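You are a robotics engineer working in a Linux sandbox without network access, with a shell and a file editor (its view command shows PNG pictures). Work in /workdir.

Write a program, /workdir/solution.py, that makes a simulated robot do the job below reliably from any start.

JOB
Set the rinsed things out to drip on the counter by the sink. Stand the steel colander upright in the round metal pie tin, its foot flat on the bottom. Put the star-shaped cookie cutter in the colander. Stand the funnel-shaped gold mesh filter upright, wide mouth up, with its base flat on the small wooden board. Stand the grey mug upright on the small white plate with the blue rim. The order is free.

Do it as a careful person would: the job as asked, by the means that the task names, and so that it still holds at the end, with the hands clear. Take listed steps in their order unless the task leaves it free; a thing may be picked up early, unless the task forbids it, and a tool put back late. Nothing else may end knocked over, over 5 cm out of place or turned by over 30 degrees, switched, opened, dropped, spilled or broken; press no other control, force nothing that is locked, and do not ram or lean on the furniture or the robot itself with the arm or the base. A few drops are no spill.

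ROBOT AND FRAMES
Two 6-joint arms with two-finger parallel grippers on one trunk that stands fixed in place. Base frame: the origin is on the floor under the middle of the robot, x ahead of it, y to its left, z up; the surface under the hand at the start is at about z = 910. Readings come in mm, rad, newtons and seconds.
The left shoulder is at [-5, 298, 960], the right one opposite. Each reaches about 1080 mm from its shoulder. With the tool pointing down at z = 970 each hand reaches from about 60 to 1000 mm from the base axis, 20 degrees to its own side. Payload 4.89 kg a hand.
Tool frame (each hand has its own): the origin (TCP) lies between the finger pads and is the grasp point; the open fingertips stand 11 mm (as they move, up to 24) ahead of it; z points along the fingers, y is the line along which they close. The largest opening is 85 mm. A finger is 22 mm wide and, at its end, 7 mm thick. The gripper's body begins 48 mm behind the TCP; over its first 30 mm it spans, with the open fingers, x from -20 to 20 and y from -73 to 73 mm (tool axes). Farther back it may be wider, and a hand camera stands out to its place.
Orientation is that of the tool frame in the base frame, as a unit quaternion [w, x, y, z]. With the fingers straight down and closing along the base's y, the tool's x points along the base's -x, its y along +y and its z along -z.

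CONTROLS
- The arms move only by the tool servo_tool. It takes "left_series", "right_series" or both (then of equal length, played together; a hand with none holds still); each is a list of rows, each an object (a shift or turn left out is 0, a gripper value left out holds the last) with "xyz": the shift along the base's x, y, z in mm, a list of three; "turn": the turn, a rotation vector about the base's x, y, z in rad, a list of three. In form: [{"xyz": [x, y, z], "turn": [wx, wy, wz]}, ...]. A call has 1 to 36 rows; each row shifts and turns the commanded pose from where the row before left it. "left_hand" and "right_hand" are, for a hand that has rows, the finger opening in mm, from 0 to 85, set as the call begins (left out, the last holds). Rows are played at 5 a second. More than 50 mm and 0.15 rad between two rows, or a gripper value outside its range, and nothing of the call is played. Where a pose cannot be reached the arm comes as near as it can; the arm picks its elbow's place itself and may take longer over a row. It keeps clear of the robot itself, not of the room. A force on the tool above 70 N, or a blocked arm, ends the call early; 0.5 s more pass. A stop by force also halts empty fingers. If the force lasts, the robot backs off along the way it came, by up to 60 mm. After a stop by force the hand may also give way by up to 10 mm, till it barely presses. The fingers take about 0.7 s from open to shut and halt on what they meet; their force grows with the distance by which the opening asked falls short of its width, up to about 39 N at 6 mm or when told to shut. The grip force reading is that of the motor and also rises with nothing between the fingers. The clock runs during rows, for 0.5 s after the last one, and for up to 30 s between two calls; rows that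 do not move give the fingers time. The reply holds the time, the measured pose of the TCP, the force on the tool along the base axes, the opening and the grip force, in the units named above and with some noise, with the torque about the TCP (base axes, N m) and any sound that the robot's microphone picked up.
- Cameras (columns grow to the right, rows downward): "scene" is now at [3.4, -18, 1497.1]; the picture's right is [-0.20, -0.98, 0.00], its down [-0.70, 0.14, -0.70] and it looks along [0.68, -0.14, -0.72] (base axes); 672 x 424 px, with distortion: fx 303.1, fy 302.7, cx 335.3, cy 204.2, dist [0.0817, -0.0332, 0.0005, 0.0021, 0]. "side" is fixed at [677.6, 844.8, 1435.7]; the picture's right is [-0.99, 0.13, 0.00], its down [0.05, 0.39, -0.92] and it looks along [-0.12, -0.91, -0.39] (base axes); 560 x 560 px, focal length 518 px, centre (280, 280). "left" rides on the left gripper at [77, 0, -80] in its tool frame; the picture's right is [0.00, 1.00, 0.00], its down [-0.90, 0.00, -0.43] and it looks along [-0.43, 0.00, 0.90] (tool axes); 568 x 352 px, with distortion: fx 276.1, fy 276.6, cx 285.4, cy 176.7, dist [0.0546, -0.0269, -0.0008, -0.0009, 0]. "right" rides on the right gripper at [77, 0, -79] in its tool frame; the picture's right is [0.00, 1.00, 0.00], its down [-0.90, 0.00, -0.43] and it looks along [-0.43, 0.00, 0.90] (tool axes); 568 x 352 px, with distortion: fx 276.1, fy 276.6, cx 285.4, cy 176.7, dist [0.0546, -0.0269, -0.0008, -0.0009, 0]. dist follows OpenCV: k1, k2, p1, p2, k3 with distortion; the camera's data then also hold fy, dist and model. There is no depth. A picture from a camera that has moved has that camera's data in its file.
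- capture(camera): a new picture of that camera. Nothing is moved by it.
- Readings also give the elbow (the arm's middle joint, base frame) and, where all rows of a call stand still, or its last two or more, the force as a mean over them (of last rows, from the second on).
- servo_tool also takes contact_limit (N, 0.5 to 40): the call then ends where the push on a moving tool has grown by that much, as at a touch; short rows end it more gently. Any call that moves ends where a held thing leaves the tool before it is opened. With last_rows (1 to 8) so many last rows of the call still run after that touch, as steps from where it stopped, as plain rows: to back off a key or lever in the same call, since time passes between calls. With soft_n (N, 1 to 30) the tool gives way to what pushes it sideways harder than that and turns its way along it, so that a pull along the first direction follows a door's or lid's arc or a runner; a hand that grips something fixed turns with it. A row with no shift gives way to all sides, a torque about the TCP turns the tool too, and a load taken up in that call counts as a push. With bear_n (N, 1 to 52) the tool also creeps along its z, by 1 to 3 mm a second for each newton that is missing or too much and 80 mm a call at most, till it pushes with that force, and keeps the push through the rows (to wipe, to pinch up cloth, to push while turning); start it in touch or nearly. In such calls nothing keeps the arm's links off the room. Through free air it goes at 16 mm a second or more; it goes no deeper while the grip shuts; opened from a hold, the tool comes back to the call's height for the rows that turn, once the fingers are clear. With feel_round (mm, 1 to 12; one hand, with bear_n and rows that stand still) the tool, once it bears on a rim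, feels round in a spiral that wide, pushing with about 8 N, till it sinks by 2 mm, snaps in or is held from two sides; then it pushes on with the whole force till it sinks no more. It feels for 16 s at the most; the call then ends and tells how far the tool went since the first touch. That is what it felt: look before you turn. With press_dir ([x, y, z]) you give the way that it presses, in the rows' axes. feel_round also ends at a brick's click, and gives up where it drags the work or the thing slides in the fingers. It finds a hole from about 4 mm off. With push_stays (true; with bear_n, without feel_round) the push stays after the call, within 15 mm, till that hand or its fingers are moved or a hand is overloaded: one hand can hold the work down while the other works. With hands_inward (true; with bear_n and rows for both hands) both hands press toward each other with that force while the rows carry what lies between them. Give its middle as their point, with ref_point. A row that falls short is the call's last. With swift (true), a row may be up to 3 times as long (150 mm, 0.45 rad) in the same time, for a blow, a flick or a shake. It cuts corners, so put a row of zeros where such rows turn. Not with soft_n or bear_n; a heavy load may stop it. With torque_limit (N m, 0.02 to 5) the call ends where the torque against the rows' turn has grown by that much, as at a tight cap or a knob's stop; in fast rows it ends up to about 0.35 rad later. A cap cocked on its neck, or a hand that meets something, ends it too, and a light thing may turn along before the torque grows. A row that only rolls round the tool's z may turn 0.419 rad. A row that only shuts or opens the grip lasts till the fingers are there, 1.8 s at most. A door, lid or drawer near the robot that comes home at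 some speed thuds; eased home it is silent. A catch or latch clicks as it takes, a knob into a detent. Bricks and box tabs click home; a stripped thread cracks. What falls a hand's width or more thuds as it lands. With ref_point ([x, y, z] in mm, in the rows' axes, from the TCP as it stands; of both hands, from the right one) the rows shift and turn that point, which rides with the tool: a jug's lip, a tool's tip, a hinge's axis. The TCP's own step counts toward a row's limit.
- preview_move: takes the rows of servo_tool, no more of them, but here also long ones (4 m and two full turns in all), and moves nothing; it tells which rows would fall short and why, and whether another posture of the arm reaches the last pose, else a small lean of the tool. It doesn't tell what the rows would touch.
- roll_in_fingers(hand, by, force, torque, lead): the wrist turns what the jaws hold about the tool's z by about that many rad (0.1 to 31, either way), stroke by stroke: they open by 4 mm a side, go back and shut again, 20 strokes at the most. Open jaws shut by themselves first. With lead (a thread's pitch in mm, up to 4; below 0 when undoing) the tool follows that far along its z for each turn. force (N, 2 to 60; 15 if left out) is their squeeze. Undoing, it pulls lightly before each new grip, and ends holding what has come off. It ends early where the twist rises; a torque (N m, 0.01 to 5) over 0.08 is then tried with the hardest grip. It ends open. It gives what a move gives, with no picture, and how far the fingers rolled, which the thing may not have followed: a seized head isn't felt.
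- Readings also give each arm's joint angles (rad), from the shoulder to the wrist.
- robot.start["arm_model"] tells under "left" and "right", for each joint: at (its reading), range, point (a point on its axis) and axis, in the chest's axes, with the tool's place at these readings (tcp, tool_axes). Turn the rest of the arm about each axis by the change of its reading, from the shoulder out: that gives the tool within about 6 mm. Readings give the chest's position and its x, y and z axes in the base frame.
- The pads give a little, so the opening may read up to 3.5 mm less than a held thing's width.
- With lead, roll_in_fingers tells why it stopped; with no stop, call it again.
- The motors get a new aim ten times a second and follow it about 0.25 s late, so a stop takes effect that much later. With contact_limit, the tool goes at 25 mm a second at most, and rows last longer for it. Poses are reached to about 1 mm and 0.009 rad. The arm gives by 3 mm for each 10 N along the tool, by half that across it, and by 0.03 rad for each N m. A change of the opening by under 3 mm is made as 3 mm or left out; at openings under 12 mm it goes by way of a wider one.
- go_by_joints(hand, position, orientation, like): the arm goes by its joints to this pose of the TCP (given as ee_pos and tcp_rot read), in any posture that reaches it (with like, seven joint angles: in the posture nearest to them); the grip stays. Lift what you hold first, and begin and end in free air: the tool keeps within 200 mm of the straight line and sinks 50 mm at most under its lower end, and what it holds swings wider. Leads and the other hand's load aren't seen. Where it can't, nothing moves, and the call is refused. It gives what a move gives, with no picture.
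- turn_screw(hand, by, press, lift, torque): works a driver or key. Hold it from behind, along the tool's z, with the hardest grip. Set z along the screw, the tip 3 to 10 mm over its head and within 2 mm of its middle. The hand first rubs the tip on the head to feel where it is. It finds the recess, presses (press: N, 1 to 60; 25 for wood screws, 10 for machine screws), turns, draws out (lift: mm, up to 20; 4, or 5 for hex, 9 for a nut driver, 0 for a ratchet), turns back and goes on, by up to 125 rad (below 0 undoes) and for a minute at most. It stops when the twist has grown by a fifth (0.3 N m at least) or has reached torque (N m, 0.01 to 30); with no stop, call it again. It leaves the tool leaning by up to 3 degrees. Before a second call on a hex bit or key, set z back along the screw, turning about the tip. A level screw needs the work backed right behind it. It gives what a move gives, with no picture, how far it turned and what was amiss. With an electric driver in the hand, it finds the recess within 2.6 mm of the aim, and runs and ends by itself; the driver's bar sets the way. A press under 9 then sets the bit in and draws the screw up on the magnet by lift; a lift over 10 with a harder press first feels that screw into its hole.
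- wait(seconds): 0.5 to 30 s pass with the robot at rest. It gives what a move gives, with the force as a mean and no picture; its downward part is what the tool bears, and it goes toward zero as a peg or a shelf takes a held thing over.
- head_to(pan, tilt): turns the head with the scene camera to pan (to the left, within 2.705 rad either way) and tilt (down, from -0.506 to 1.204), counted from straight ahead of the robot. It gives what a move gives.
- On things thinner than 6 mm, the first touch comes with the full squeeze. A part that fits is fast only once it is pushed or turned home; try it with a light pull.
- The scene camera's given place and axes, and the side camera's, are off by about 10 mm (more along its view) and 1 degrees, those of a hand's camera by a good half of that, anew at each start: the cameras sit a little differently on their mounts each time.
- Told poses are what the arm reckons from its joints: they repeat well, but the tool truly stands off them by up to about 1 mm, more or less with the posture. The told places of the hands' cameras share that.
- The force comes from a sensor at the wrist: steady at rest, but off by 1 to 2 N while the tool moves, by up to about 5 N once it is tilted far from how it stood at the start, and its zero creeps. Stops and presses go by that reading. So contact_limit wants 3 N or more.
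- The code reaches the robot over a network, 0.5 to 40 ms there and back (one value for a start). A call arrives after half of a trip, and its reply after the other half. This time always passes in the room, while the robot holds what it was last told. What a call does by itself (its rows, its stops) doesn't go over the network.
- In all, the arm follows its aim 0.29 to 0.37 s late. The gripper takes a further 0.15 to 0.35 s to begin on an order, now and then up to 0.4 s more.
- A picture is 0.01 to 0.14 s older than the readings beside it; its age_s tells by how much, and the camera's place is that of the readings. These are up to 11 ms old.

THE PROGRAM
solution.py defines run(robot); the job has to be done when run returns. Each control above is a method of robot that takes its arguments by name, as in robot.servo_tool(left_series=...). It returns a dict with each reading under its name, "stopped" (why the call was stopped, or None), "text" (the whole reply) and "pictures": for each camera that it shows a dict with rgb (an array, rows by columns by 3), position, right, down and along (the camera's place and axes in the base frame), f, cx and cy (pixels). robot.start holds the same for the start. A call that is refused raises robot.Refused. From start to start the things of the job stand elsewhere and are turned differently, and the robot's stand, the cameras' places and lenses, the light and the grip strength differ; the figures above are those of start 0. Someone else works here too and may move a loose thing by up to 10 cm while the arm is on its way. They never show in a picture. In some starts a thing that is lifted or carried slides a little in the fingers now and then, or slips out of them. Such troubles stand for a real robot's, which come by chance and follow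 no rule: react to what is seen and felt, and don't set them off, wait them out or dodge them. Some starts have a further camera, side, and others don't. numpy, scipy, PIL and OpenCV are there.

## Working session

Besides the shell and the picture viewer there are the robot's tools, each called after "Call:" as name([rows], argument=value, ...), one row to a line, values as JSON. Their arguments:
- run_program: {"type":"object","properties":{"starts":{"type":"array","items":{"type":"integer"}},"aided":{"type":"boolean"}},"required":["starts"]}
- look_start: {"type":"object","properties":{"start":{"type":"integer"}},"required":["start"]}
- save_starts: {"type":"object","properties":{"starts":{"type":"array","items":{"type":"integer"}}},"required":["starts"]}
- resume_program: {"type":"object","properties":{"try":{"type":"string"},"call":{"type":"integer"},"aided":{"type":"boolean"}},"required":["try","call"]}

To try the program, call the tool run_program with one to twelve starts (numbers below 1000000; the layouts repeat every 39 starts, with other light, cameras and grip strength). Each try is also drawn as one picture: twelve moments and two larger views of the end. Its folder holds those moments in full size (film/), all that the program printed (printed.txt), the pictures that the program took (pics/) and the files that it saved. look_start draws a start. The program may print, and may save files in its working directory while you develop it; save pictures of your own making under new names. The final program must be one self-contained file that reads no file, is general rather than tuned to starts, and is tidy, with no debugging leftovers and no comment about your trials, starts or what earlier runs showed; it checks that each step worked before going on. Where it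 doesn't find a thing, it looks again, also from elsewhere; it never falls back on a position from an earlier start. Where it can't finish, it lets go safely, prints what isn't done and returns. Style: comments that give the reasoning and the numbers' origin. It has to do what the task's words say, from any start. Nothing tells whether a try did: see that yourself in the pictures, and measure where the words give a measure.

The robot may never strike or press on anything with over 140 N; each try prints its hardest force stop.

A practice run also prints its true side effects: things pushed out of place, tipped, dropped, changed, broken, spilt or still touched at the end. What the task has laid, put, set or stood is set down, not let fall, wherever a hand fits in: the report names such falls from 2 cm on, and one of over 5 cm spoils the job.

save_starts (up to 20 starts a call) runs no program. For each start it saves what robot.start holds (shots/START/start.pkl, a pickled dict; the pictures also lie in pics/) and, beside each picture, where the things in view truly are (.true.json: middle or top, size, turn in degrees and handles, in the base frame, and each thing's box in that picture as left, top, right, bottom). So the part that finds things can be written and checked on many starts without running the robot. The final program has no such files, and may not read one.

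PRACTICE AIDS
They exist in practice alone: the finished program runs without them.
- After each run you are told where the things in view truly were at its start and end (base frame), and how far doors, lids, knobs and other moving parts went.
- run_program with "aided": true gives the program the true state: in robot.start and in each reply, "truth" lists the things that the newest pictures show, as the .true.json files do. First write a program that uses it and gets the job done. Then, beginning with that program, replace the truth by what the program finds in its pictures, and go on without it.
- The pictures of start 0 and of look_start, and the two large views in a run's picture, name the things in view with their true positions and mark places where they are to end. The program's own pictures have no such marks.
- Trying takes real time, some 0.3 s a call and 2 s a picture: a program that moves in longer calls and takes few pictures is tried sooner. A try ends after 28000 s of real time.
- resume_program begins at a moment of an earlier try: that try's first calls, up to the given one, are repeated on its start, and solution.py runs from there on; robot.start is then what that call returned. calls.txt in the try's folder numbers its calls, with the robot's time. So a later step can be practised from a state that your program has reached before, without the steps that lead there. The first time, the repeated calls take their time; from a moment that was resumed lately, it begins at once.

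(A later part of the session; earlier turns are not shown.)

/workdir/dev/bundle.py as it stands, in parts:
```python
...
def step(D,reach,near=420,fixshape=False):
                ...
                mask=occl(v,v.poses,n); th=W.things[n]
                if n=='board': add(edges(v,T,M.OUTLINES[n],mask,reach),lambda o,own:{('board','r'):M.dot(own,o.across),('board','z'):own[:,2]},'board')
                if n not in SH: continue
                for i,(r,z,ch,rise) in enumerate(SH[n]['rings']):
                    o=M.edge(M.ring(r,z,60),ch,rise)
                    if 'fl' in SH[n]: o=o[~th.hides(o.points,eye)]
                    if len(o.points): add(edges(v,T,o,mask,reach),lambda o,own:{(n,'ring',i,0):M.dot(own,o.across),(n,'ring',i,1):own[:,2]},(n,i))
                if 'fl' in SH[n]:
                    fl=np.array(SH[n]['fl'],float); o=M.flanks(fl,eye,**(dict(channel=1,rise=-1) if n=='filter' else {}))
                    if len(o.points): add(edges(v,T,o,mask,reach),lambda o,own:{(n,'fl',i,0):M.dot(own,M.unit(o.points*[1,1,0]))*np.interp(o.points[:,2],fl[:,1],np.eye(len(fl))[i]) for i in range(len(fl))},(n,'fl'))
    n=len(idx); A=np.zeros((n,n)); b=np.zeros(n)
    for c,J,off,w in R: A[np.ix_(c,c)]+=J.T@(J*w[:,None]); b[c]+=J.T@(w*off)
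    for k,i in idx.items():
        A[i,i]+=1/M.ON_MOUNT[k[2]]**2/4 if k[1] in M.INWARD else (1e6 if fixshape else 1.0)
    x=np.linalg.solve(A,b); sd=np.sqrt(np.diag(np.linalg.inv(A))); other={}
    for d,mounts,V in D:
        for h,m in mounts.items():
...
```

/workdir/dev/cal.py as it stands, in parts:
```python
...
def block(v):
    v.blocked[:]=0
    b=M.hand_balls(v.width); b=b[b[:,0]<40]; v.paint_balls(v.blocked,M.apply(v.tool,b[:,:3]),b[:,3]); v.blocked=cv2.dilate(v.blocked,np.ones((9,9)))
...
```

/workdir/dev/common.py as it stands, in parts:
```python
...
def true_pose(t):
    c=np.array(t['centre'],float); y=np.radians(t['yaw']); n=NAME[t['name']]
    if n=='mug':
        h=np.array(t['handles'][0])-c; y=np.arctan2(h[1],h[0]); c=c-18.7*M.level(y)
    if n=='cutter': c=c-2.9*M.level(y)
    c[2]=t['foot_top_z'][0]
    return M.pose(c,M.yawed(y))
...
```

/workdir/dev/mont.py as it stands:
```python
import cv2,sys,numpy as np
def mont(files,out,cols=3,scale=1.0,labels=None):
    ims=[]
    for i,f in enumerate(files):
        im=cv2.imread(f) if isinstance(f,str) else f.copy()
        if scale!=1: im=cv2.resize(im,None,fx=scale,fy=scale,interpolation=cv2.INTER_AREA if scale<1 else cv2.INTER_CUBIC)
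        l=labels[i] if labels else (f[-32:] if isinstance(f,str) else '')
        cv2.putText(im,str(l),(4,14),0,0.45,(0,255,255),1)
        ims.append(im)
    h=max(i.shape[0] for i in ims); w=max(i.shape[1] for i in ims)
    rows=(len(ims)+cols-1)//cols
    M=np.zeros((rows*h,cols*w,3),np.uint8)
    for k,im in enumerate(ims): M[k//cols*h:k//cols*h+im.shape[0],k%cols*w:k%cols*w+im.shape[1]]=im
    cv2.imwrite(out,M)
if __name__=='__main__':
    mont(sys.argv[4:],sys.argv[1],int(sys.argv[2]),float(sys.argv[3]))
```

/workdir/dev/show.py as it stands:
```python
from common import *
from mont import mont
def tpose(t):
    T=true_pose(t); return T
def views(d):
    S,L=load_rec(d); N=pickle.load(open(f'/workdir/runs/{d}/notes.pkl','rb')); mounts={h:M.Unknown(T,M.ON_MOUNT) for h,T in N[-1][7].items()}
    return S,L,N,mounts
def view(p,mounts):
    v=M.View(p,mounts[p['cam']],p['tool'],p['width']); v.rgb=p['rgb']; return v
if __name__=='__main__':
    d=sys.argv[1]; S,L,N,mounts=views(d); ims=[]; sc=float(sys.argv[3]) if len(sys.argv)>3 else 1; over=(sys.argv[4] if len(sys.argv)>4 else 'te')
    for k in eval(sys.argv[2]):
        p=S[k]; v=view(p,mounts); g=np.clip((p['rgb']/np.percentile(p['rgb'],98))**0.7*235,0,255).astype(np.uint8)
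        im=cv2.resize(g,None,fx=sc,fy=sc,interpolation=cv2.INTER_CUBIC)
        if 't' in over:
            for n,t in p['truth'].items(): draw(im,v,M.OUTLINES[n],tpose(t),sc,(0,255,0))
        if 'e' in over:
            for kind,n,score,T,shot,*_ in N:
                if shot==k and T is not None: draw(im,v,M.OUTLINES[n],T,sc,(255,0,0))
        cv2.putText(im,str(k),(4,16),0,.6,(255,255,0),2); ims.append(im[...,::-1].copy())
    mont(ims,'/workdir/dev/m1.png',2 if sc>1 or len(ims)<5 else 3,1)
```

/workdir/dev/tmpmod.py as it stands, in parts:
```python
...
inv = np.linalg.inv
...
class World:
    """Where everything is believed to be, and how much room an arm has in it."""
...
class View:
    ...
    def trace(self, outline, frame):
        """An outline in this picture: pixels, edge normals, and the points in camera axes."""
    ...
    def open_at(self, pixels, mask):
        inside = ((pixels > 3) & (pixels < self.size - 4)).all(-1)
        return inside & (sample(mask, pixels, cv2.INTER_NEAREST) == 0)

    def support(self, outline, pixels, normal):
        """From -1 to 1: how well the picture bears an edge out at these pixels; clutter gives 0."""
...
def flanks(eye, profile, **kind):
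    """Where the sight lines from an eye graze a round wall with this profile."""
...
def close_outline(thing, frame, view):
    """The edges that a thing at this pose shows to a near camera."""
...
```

View /workdir/runs/010_start7/film.png

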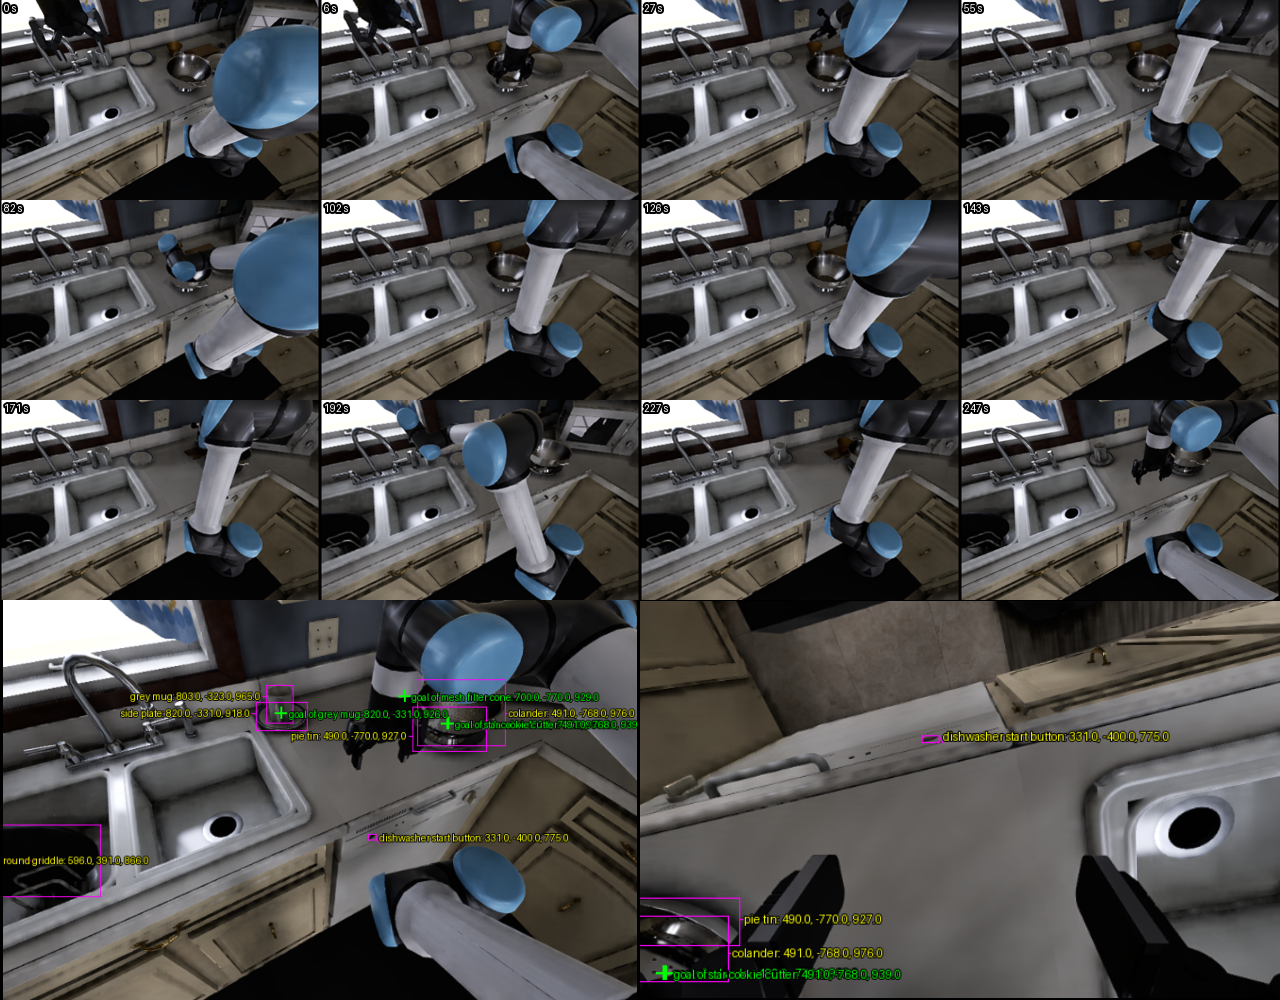

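```bash
cd /workdir && sed -i 's/o=M.flanks(fl,eye,/o=M.flanks(eye,fl,/' dev/bundle.py && cat > dev/t_dbg.py <<'EOF'
from show import *
from cal import block
# colander's outer silhouette: radial profile from the views beside the wall
acc=[]
ims=[]
for d in ['009_start0']+[f'010_start{s}' for s in (1,2,5,6,7)]:
    S,L,N,mounts=views(d)
    for note in N:
        kind,n,score,T,k=note[:5]; p=S[k]
        if kind=='confirm' and n=='colander' and p['width']<50:
            v=view(p,mounts); T=true_pose(p['truth'][n]); eye=(M.inv(T)@v.pose)[:3,3]
            # for azimuths near the eye's, image of each (r,z) ring's outermost point
            acc.append((v,T,eye))
print(len(acc))
def prof(a,zs): return np.c_[np.polyval(a,(zs-80)/40),zs]
zs=np.arange(36,116,6.)
def score(a):
    s=0;c=0
    for v,T,eye in acc:
        o=M.flanks(eye,prof(a,zs))
        if len(o.points)==0: continue
        px,nm,_=v.trace(o,T); ok=v.open_at(px,v.blocked); s+=(v.support(o,px,nm)*ok).sum(); c+=ok.sum()
    return s/(c+60),c
for v,_,_ in acc: block(v)
res=[]
for a0 in np.arange(98,110,1.):
  for a1 in np.arange(12,26,1.5):
    for a2 in np.arange(-9,0,1.5): res.append((score([a2,a1,a0]),a2,a1,a0))
res.sort(reverse=True); print(res[:6]); a=res[0][1:]; print(prof(a,zs).T)
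for v,T,eye in acc[1::4][:4]:
    im=cv2.resize(v.rgb,None,fx=1.3,fy=1.3); o=M.flanks(eye,prof(a,zs))+M.close_outline(M.World().things['colander'],T,v)
    for u in v.trace(o,T)[0]: cv2.circle(im,(int((u[0]+.5)*1.3),int((u[1]+.5)*1.3)),1,(0,255,0),-1)
    ims.append(im[...,::-1].copy())
mont(ims,'/workdir/dev/m1.png',2,1)
EOF
time python dev/t_dbg.py
```

```text
23
[((np.float64(0.5626039897276756), np.int64(946)), np.float64(-1.5), np.float64(13.5), np.float64(105.0)), ((np.float64(0.5516259657521342), np.int64(759)), np.float64(-1.5), np.float64(15.0), np.float64(105.0)), ((np.float64(0.5226408547436452), np.int64(582)), np.float64(-3.0), np.float64(15.0), np.float64(105.0)), ((np.float64(0.4846096441639977), np.int64(682)), np.float64(-3.0), np.float64(13.5), np.float64(105.0)), ((np.float64(0.4821987589709795), np.int64(557)), np.float64(-6.0), np.float64(12.0), np.float64(105.0)), ((np.float64(0.47722576246232745), np.int64(635)), np.float64(-4.5), np.float64(12.0), np.float64(105.0))]
[[ 88.3  90.8  93.2  95.6  97.9 100.1 102.2 104.3 106.3 108.3 110.2 112.  113.7 115.4]
 [ 36.   42.   48.   54.   60.   66.   72.   78.   84.   90.   96.  102.  108.  114. ]]
real	0m8.317s
user	0m8.295s
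sys	0m0.152s
```

View /workdir/dev/m1.png

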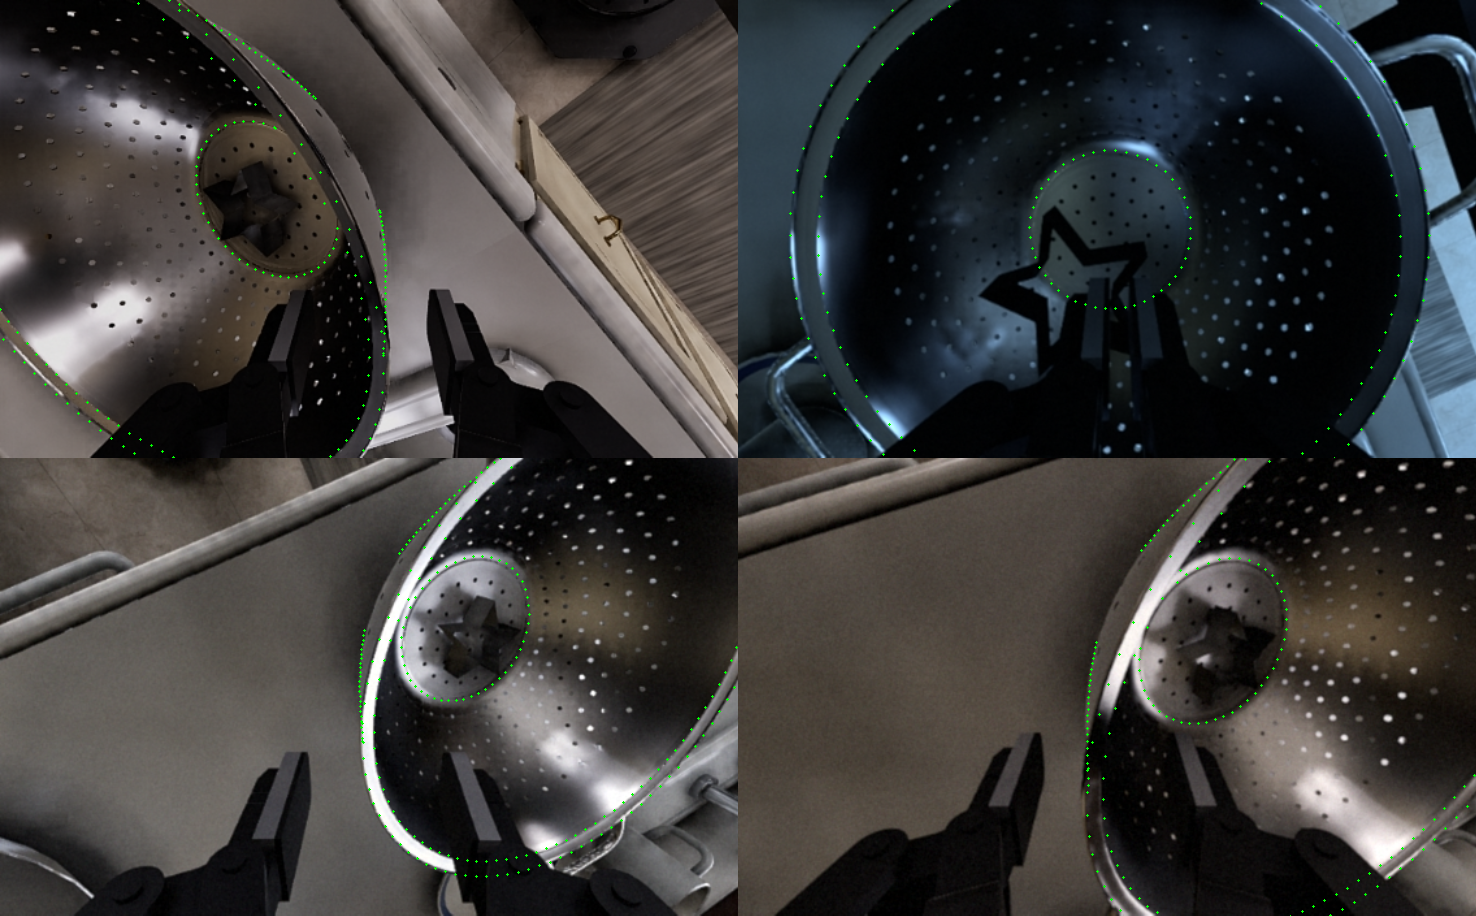

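```bash
cd /workdir; ls dev dev/parts runs | head -100; wc -l dev/parts/*; cat dev/parts/p0_head* dev/parts/p1_arm* dev/parts/p2_world*
```

```text
dev:
base.py
build.sh
bundle.py
cache
cal.py
common.py
ed.py
fake.py
kit.pkl
m1.png
m2.png
mk.sh
mont.py
o1.txt
o2.txt
off.pkl
ortho.py
parts
rec.py
shape.pkl
show.py
summ.py
t_avg.py
t_close.py
t_conf.py
t_dbg.py
t_find.py
t_h.py
t_heat.py
t_heat2.py
t_k2.py
t_kit.py
t_kl.py
t_lay.py
t_mount.py
t_plan.py
t_prof.py
t_slide.py
tmpmod.py
tr.sh
vis.py
x1.py
x2.py
x3.py
x4.py

dev/parts:
p0_head.py
p1_arm.py
p2_world.py
p3_see.py
p4_find.py
p5_plan.py
p6_rig.py
p7_eyes.py
p8_job.py

runs:
003_start0
004_start0
006_start0
007_start1
007_start11
007_start14
007_start16
007_start19
007_start2
007_start23
007_start28
007_start5
007_start7
007_start9
008_start0
009_start0
010_start1
010_start2
010_start4
010_start5
010_start6
010_start7
   93 dev/parts/p0_head.py
   97 dev/parts/p1_arm.py
  304 dev/parts/p2_world.py
  245 dev/parts/p3_see.py
  197 dev/parts/p4_find.py
  253 dev/parts/p5_plan.py
   92 dev/parts/p6_rig.py
  223 dev/parts/p7_eyes.py
  171 dev/parts/p8_job.py
 1675 total
"""Set the rinsed things out to drip.

The program finds the kitchen and the seven things by fitting their known
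outlines to pictures, then moves four of them: it pinches each one, carries it
low and upright, sets it down by touch and looks at the result.

Units are mm, rad, N and s, in the robot's base frame unless a name says
otherwise.  The sizes of things and furniture were measured in pictures; where
they stand is found anew in every run.
"""
import contextlib
import itertools
from dataclasses import dataclass, field, replace
from functools import cached_property

import cv2
import numpy as np
from scipy import ndimage
from scipy.sparse.csgraph import dijkstra
from scipy.spatial.distance import cdist
from scipy.spatial.transform import Rotation

UP = np.array([0.0, 0.0, 1.0])
rad = np.radians


class Trouble(Exception):
    """A step did not work out; the message says what was seen or felt."""


# ---------------------------------------------------------------- geometry

def unit(v):
    return v / np.maximum(np.linalg.norm(v, axis=-1, keepdims=True), 1e-9)


def dot(a, b):
    return (a * b).sum(-1)


def level(angle):
    """Level unit vector(s) that point this way."""
    return np.stack([np.cos(angle), np.sin(angle), np.zeros_like(angle, float)], -1)


def turn(vector):
    """Rotation matrices of rotation vectors, in any batch shape."""
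    vector = np.asarray(vector, float)
    return Rotation.from_rotvec(vector.reshape(-1, 3)).as_matrix().reshape(vector.shape + (3,))


def yawed(angle):
    return turn(np.multiply.outer(angle, UP))


def turn_between(start, end):
    return Rotation.from_matrix(end @ start.T).as_rotvec()


def pose(place=(0, 0, 0), axes=np.eye(3)):
    """4 x 4 pose(s) from place(s) and axes."""
    place, axes = np.asarray(place, float), np.asarray(axes, float)
    out = np.zeros(np.broadcast_shapes(place.shape[:-1], axes.shape[:-2]) + (4, 4))
    out[..., :3, :3], out[..., :3, 3], out[..., 3, 3] = axes, place, 1
    return out


def apply(frame, points):
    """Points given in a frame, in its parent's axes; frames may come as a batch."""
    return points @ np.swapaxes(frame[..., :3, :3], -1, -2) + frame[..., None, :3, 3]


def shifted(frame, by):
    return pose(frame[..., :3, 3] + by, frame[..., :3, :3])


def apart(a, b):
    """The distance and the angle between two poses."""
    return np.linalg.norm(a[:3, 3] - b[:3, 3]), np.linalg.norm(turn_between(a[:3, :3], b[:3, :3]))


def heading(frame):
    return np.arctan2(frame[1, 0], frame[0, 0])


def lean(frame):
    """Angle between a frame's z and the vertical."""
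    return np.arccos(np.clip(frame[..., 2, 2], -1, 1))


inv = np.linalg.inv


# ---------------------------------------------------------------- the arms
# Lengths are read off robot.start["arm_model"]: the first axis stands at
# (60, +-420), the shoulder at z = 960; upper arm 425, forearm 392, then the
# wrist's steps of 134 (inward), 100 and 242 (to the TCP).

INWARD = {"left": -1.0, "right": 1.0}
# The joints are kept off the ends of their ranges, and off the stretched elbow and
# the flat wrist, where small steps of the tool need large steps of the joints.
JOINT_USE = np.array([[-1.7, 1.7], [-1.0, 1.7], [0.35, 2.6],
                      [-0.9, 4.5], [0.45, 2.69], [-2.98, 2.98]])
# An idle arm waits folded before its own shoulder, fingers down, 200 mm over the counter.
PARKED = np.array([-0.25, -0.68, 2.07, 1.39, 1.571, 0.0])
FULL_OPEN = 85.0
PADS = 24                    # so many of the hand's balls cover the pads
CAMERA_PLACE = np.array([77.0, 0.0, -80.0])
CAMERA_AXES = np.array([[0, -0.903, -0.43], [1, 0, 0], [0, -0.43, 0.903]])


def shoulder(hand):
    return np.array([60.0, -420.0 * INWARD[hand], 960.0])


def joints_for(hand, tool):
    """Joint angles for tool pose(s), elbow up; an elbow angle of 0 means out of reach."""
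    side, x, y, z = INWARD[hand], tool[..., :3, 0], tool[..., :3, 1], tool[..., :3, 2]
    wrist = tool[..., :3, 3] - 242 * z - shoulder(hand)
    radius = np.maximum(np.hypot(wrist[..., 0], wrist[..., 1]), 134)
    pan = np.arctan2(wrist[..., 1], wrist[..., 0]) - side * np.arcsin(134 / radius)
    ahead, across = level(pan), level(pan + np.pi / 2)
    step = unit(np.cross(z, across))
    far, high = dot(wrist - 100 * step, ahead), (wrist - 100 * step)[..., 2]
    elbow = np.arccos(np.clip((far**2 + high**2 - 425**2 - 392**2) / (2 * 425 * 392), -1, 1))
    lift = np.arctan2(far, high) - np.arctan2(392 * np.sin(elbow), 425 + 392 * np.cos(elbow))
    pitch = lift + elbow - np.arctan2(-step[..., 2], dot(step, ahead))
    swing = np.arccos(np.clip(side * dot(z, across), -1, 1))
    roll = side * np.arctan2(dot(y, step), -dot(x, step))
    return np.stack([side * pan, lift, elbow, pitch, swing, roll], -1)


def arm_at(hand, joints):
    """Tool pose(s) and the links, as (from, to, radius, number of balls), at these angles."""
    side = INWARD[hand]
    pan, lift, elbow, pitch, swing, roll = (joints[..., i, None] for i in range(6))
    ahead, inward = level(side * pan[..., 0]), side * level(side * pan[..., 0] + np.pi / 2)
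    base = shoulder(hand) + 0 * ahead
    knee = base + 425 * (np.sin(lift) * ahead + np.cos(lift) * UP)
    cuff = knee + 392 * (np.sin(lift + elbow) * ahead + np.cos(lift + elbow) * UP)
    dip = lift + elbow - pitch
    step = np.cos(dip) * ahead - np.sin(dip) * UP
    z = np.cos(swing) * inward - np.sin(swing) * (np.sin(dip) * ahead + np.cos(dip) * UP)
    x = -np.cos(roll) * step + side * np.sin(roll) * np.cross(step, z)
    wrist = cuff + 134 * inward + 100 * step
    # Radii as seen in pictures of the arm, a little ample so that the balls
    # also cover the edges of the flat end caps.
    links = [(base + 138 * inward, knee + 138 * inward, 62, 6),
             (knee + 165 * inward, knee, 72, 3),
             (knee, cuff, 50, 9),
             (cuff - 15 * inward, cuff + 134 * inward, 54, 4),
             (wrist - 128 * step, wrist - 50 * step, 54, 3),
             (wrist - 28 * z, wrist + 20 * z, 54, 2),
             (wrist + 55 * z, wrist + 140 * z, 44, 4)]
    return pose(wrist + 242 * z, np.stack([x, np.cross(z, x), z], -1)), links


def fingertip(width):
    """How far the fingertips stand ahead of the TCP: 11 mm open, 24 shut, on 57.5 mm links."""
    return np.sqrt(57.5**2 - (width / 2 - 5.7)**2) - 33.0


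def hand_balls(width):
    """Balls (x, y, z, radius) in the tool frame: PADS for the pads, then linkage and camera."""
    tip, half, shut = fingertip(width), width / 2, 1 - width / FULL_OPEN
    balls = [(x, s * (half + 4), tip - back, 4.5)
             for s in (-1, 1) for x in (-7.5, 0, 7.5) for back in (3.5, 13, 23, 33)]
    for s, t in itertools.product((-1, 1), repeat=2):
        balls += [(5 * t, s * (half + 11), tip - 32, 7),
                  (14 * t, s * (half + 7.5), tip - 45, 6),
                  (6 * t, s * (half + 24), tip - 50, 10),
                  (9 * t, s * (half / 2 + 10), tip / 2 - 62, 13),
                  (4 * t, s * (half / 2 + 40), -63 + 17 * shut, 14),
                  (4 * t, s * (60 - 6 * shut), -86 + 20 * shut, 16)]
    balls += [(0, 0, -92, 40), (50, 0, -100, 16)]
    balls += [(x, y, z, 20) for x, z in ((74, -94), (92, -88)) for y in (-12, 12)]
    return np.array(balls, float)


def arm_balls(hand, joints, width):
    """Tool pose(s), and centres and radii of balls that cover the hand and then the arm."""
    tool, links = arm_at(hand, joints)
    gripper = hand_balls(width)
    centres, radii = [apply(tool, gripper[:, :3])], [gripper[:, 3]]
    for start, end, radius, count in links:
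        centres.append(np.linspace(start, end, count, axis=-2))
        radii.append(np.full(count, radius))
    return tool, np.concatenate(centres, -2), np.concatenate(radii)


# ---------------------------------------------------------------- the kitchen and the things
# The kitchen's own frame lies on the floor under the counter's inner corner:
# x toward the back wall, y along the counter toward the sink.

COUNTER, LEDGE = 910.0, 921.0       # heights of the counter and of the sink's ledge
SINK = (50, 588, 770, 1600)         # the ledge's outline: x from, to, y from, to
BASINS = (75, 475, 790, 1600)
WALL = 612.0                        # face of the backsplash


def box(x0, x1, y0, y1, z0, z1, origin=(0, 0, 0), angle=0.0, rounded=0.0):
    """(pose, half sizes, edge radius) of a box with these limits in a frame that may be turned."""
    low, high = np.array([x0, y0, z0], float), np.array([x1, y1, z1], float)
    return pose(origin, yawed(angle)) @ pose((low + high) / 2), (high - low) / 2, rounded


WORKTOPS = [box(0, 640, -640, 2200, 0, COUNTER), box(-750, 0, -640, 0, 0, COUNTER),
            box(*SINK, 800, LEDGE)]
FURNITURE = [
    box(WALL, 900, -640, 2200, 0, 2400),                          # wall with switches
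    box(308, 640, -10, 716, 1303, 2200),                          # wall cabinet
    box(286, 640, -10, 700, 1330, 2200),                          # its doors
    box(255, 640, -10, 700, 1560, 2200),                          # their handles
    box(-20, 400, -430, 10, 1303, 2200, (310, -6, 0), rad(-45)),  # corner cabinet
    box(-750, 30, -640, -285, 1303, 2200),                        # cabinets of the side wall
    box(-5, 340, -480, 8, COUNTER, 1186, (304, -14, 0), rad(-45)),  # microwave
    box(-45, 0, -480, -270, 940, 1170, (304, -14, 0), rad(-45)),  # its handle and dials
    box(565, 640, -50, 20, COUNTER, 1100),                        # its plug and lead
    box(555, 640, 740, 1700, 1120, 2200),                         # curtains
    box(488, 556, 998, 1360, LEDGE, 1008),                        # taps
    box(-20, 215, -18, 18, 1085, 1228, (523, 1174, 0), rad(-135)),  # spout
    box(-20, 20, -20, 20, LEDGE, 1100, (523, 1174, 0)),           # its foot
    box(-17, 17, -17, 17, 900, 1040, (522, 976, 0), rounded=16),  # sprayer
]
# The robot's mast with the head, and the deck that carries the arms (base frame).
TRUNK = [box(-150, 70, -95, 95, 0, 1600), box(-250, 200, -560, 560, 0, 800)]


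def box_gap(frame, half, rounded, points):
    """Distance of points from a box, below 0 inside it."""
    out = np.abs((points - frame[:3, 3]) @ frame[:3, :3]) - half + rounded
    return np.linalg.norm(np.maximum(out, 0), axis=-1) + np.minimum(out.max(-1), 0) - rounded


def ring(radius, height, count=72, oval=0.0):
    """Points round a level circle; with oval, so much longer along x and shorter along y."""
    angle = np.arange(count) * 2 * np.pi / count
    return level(angle) * [radius + oval, radius - oval, 0] + height * UP


def chain(corners, step):
    """Points at most a step apart along a line through these corners."""
    corners = np.asarray(corners, float)
    legs = [np.linspace(a, b, int(np.ceil(np.linalg.norm(b - a) / step)), endpoint=False)
            for a, b in zip(corners, corners[1:])]
    return np.vstack(legs + [corners[-1:]])


@dataclass(eq=False)
class Thing:
    """A loose thing.  Its frame lies in the middle of its foot, with x toward a handle."""
    name: str
    profile: list            # (radius, height) along the middle of its wall, out from the axis
    wall: float              # half the wall's thickness
    floor: float             # height of its inner bottom
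    handles: np.ndarray = field(default_factory=lambda: np.empty((0, 3)))
    handle_radius: float = 0.0
    pose: np.ndarray = None

    @property
    def place(self):
        return self.pose[:3, 3]

    @property
    def stance(self):
        return np.r_[self.place, heading(self.pose)]

    @property
    def radius(self):
        return max(r for r, _ in self.profile) + self.wall

    @property
    def height(self):
        return max(z for _, z in self.profile) + self.wall

    @property
    def side(self):
        """The profile from the foot's edge up."""
        return np.array(self.profile[2 if self.name == "colander" else 1:], float)

    @property
    def foot(self):
        return self.side[0, 0]

    def hides(self, points, eye):
        """Whether its own wall lies between these points and an eye, all in its own frame."""
        rays = points + np.arange(9, 260, 3.0)[:, None, None] * unit(eye - points)
        radii, heights = self.side.T
        inside = np.hypot(rays[..., 0], rays[..., 1]) < np.interp(rays[..., 2], heights, radii) - 1
        low = rays[..., 2] < heights[-1] - 2
        return ((inside[1:] != inside[:-1]) & low[1:] & low[:-1]).any(0)

    def covers(self, places, radius=None):
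        """Whether places lie over the thing, or within this radius of its axis."""
        return np.linalg.norm((places - self.place)[..., :2], axis=-1) < (radius or self.radius)

    def hull(self):
        """Points on its wall, 18 mm apart at most, in its own frame."""
        return np.vstack([ring(r, z, int(r / 2.8) + 4) for r, z in chain(self.profile[1:], 18)])

    @cached_property
    def balls(self):
        hull = self.hull()
        return (np.vstack([hull, self.handles]),
                np.r_[[self.wall] * len(hull), [self.handle_radius] * len(self.handles)])

    def body_gap(self, local):
        flat = np.stack([np.hypot(local[:, 0], local[:, 1]), local[:, 2]], -1)[:, None]
        corners = np.array(self.profile, float)
        start, leg = corners[:-1], np.diff(corners, axis=0)
        along = np.clip(dot(flat - start, leg) / dot(leg, leg), 0, 1)
        return np.linalg.norm(flat - start - along[..., None] * leg, axis=-1).min(-1) - self.wall

    def gap(self, points):
        """Distance of points (n x 3) from the thing."""
        local = apply(inv(self.pose), points)
        gap = self.body_gap(local)
        for centre in self.handles:
            gap = np.minimum(gap, np.linalg.norm(local - centre, axis=-1) - self.handle_radius)
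        return gap


class Board(Thing):
    HALF = np.array([60.0, 120.0, 6.0])

    def hull(self):
        return np.array(list(itertools.product((-1, 1), (-1, 1), (0, 2)))) * self.HALF

    def covers(self, places, radius=None):
        return (np.abs((places - self.place) @ self.pose[:3, :2]) < self.HALF[:2]).all(-1)

    def body_gap(self, local):
        return box_gap(pose(6 * UP), self.HALF, 0, local)


COLANDER_LOOP = np.array([(111, -36, 120), (140, -31, 121), (147.5, -22, 121),
                          (147.5, 22, 121), (140, 31, 121), (111, 36, 120)], float)
MUG_LOOP = np.array([(39, 0, 80.2), (54, 0, 81), (63, 0, 78.3), (69.4, 0, 69), (69.6, 0, 43),
                     (65.5, 0, 32.5), (57, 0, 27.5), (39, 0, 22.5)])


def make_things():
    loop = chain(COLANDER_LOOP, 14)
    things = [
        Thing("colander", [(0, 21), (54, 21), (60, 1.5), (54, 21.1), (76, 37), (92, 58),
                           (103, 84), (113, 121), (118.5, 123.5)], 1.5, 22.5,
              np.vstack([loop, -loop * [1, 1, -1]]), 5.0),
        Thing("pie tin", [(0, 2.3), (70, 2.3), (90, 16), (108, 31.5)], 2.3, 4.6),
        Thing("cutter", [(0, 19), (29.5, 19), (29.5, 1)], 1.0, 0.0),
        Thing("filter", [(0, 1), (22, 1), (54.5, 68)], 1.0, 2.0),
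        Board("board", [(0, 6), (128, 6)], 6.0, 12.0),
        Thing("mug", [(0, 2), (36, 2), (37.7, 93)], 2.0, 6.0, chain(MUG_LOOP, 14), 7.5),
        Thing("plate", [(0, 4), (50, 4), (84, 13.5)], 3.5, 7.6),
    ]
    return {thing.name: thing for thing in things}


# What goes where, and what else a thing may come to stand on if it slips out of the fingers.
GOALS = {"cutter": "colander", "colander": "pie tin", "filter": "board", "mug": "plate"}
HOLDERS = {"cutter": ("colander", "pie tin", "board", "plate"), "colander": ("pie tin",),
           "filter": ("board", "plate"), "mug": ("plate",)}


@dataclass
class Load:
    """What a hand carries, and its pose in the tool frame."""
    thing: Thing
    in_hand: np.ndarray
    trail: list = field(default_factory=list)        # the stances that it has come by

    def tool_at(self, stance):
        """The tool pose(s) that hold it upright at stance(s): x, y, z of its foot, and yaw."""
        return pose(stance[..., :3], yawed(stance[..., 3])) @ inv(self.in_hand)


class World:
    """Where everything is believed to be, and how much room an arm has in it."""
    FAR = 60.0               # gaps are not told apart beyond this

    def __init__(self):
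        self.kitchen = None
        self.surveyed = False
        self.things = make_things()
        self.arms = {}       # hand: (joint angles, opening)

    def known(self):
        return [thing for thing in self.things.values() if thing.pose is not None]

    def holder(self, thing, place):
        """What a thing at this place is in or on, if not on the worktop."""
        under = [other for other in self.holders(thing)
                 if other.covers(place) and place[2] > other.place[2] + 0.6 * other.floor - 1]
        return max(under, key=lambda other: other.place[2] + other.floor, default=None)

    def riders(self, thing):
        return [other for other in self.known() if self.holder(other, other.place) is thing]

    def move(self, thing, to):
        """Give a thing a new pose; what it holds goes along."""
        for rider in self.riders(thing):
            rider.pose = to @ inv(thing.pose) @ rider.pose
        thing.pose = to

    def holders(self, thing):
        return [self.things[name] for name in HOLDERS.get(thing.name, ())
                if self.things[name].pose is not None]

    def levels(self, thing):
        """(holder, height, area of the kitchen) for all that a thing may stand on."""
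        found = [(None, COUNTER, (0, WALL, -640, SINK[2])), (None, LEDGE, SINK)]
        for other in self.holders(thing):
            x, y, _ = self.in_kitchen(other.place)
            found.append((other, other.place[2] + other.floor,
                          np.array([x, x, y, y]) + other.radius * np.array([-1, 1, -1, 1])))
        return found

    def free_for(self, thing, places, holder):
        """Where the middle of a thing can be: on its holder, or beside the other things."""
        if holder:
            return holder.covers(places)
        free = ~self.over(BASINS, places, -20)
        for other in self.known():
            if other is not thing and thing not in self.holders(other):
                free &= ~other.covers(places, other.foot)
        return free

    def in_kitchen(self, points):
        return (points - self.kitchen[:3, 3]) @ self.kitchen[:3, :3]

    def over(self, area, points, margin=0.0):
        x, y, _ = np.moveaxis(self.in_kitchen(points), -1, 0)
        return ((x > area[0] - margin) & (x < area[1] + margin)
                & (y > area[2] - margin) & (y < area[3] + margin))

    def ground(self, points):
        return np.where(self.over(SINK, points), LEDGE, COUNTER)

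    def room(self, hand, joints, width, load=None, at=(), alone=False):
        """The smallest gap round the arm and its load, for a batch of joint angles.

        at names the things that the hand is working at: the pads and the load may touch
        them and the worktop, and the rest of the gripper may come 8 mm nearer to them.
        alone takes the other arm as parked, which it will be when this one moves.
        """
        tool, centres, radii = arm_balls(hand, joints, width)
        index, gripper = np.arange(len(radii)), len(hand_balls(width))
        allowance = np.select([index < PADS, index < gripper], [self.FAR, 8.0], 0.0)
        if load:
            points, sizes = load.thing.balls
            centres = np.concatenate([centres, apply(tool @ load.in_hand, points)], -2)
            radii, allowance = np.r_[radii, sizes], np.r_[allowance, 0 * sizes + self.FAR]
        gaps = np.full(centres.shape[:2], self.FAR)

        def meet(low, high, gap_of, allowed=0.0):
            pad = radii[:, None] + self.FAR
            near = ((centres > low - pad) & (centres < high + pad)).all(-1)
            less = np.broadcast_to(radii - allowed, gaps.shape)[near]
            gaps[near] = np.minimum(gaps[near], gap_of(centres[near]) - less)

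        def meet_box(frame, half, rounded=0.0, **how):
            span = np.abs(frame[:3, :3]) @ half
            meet(frame[:3, 3] - span, frame[:3, 3] + span,
                 lambda points: box_gap(frame, half, rounded, points), **how)

        for frame, *size in WORKTOPS:
            meet_box(self.kitchen @ frame, *size, allowed=allowance * bool(at))
        for frame, *size in FURNITURE:
            # From the first pictures alone the kitchen may be 12 mm off.
            meet_box(self.kitchen @ frame, *size, allowed=0 if self.surveyed else -12)
        for part in TRUNK:
            meet_box(*part)
        carried = [load.thing, *self.riders(load.thing)] if load else []
        for thing in self.known():
            if thing not in carried:
                points = apply(thing.pose, thing.balls[0])
                meet(points.min(0), points.max(0), thing.gap, allowance * (thing.name in at))
        if not self.surveyed:
            # Till the things have been looked for, keep above the tallest one: the colander in the tin.
            meet_box(self.kitchen @ WORKTOPS[0][0], WORKTOPS[0][1] + 130 * UP)
        for other, (angles, opening) in self.arms.items():
            if other != hand:
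                angles = PARKED if alone else angles
                _, theirs, sizes = arm_balls(other, angles, opening)
                theirs, sizes = theirs[sizes > 12], sizes[sizes > 12] + 25
                theirs, sizes = np.vstack([theirs, arm_at(other, angles)[0][:3, 3]]), np.r_[sizes, 70]
                meet((theirs - sizes[:, None]).min(0), (theirs + sizes[:, None]).max(0),
                     lambda points: (cdist(points, theirs) - sizes).min(-1))
        return np.where(usable(joints), gaps.min(-1), -np.inf)


def usable(joints):
    return ((joints > JOINT_USE[:, 0]) & (joints < JOINT_USE[:, 1])).all(-1)
```

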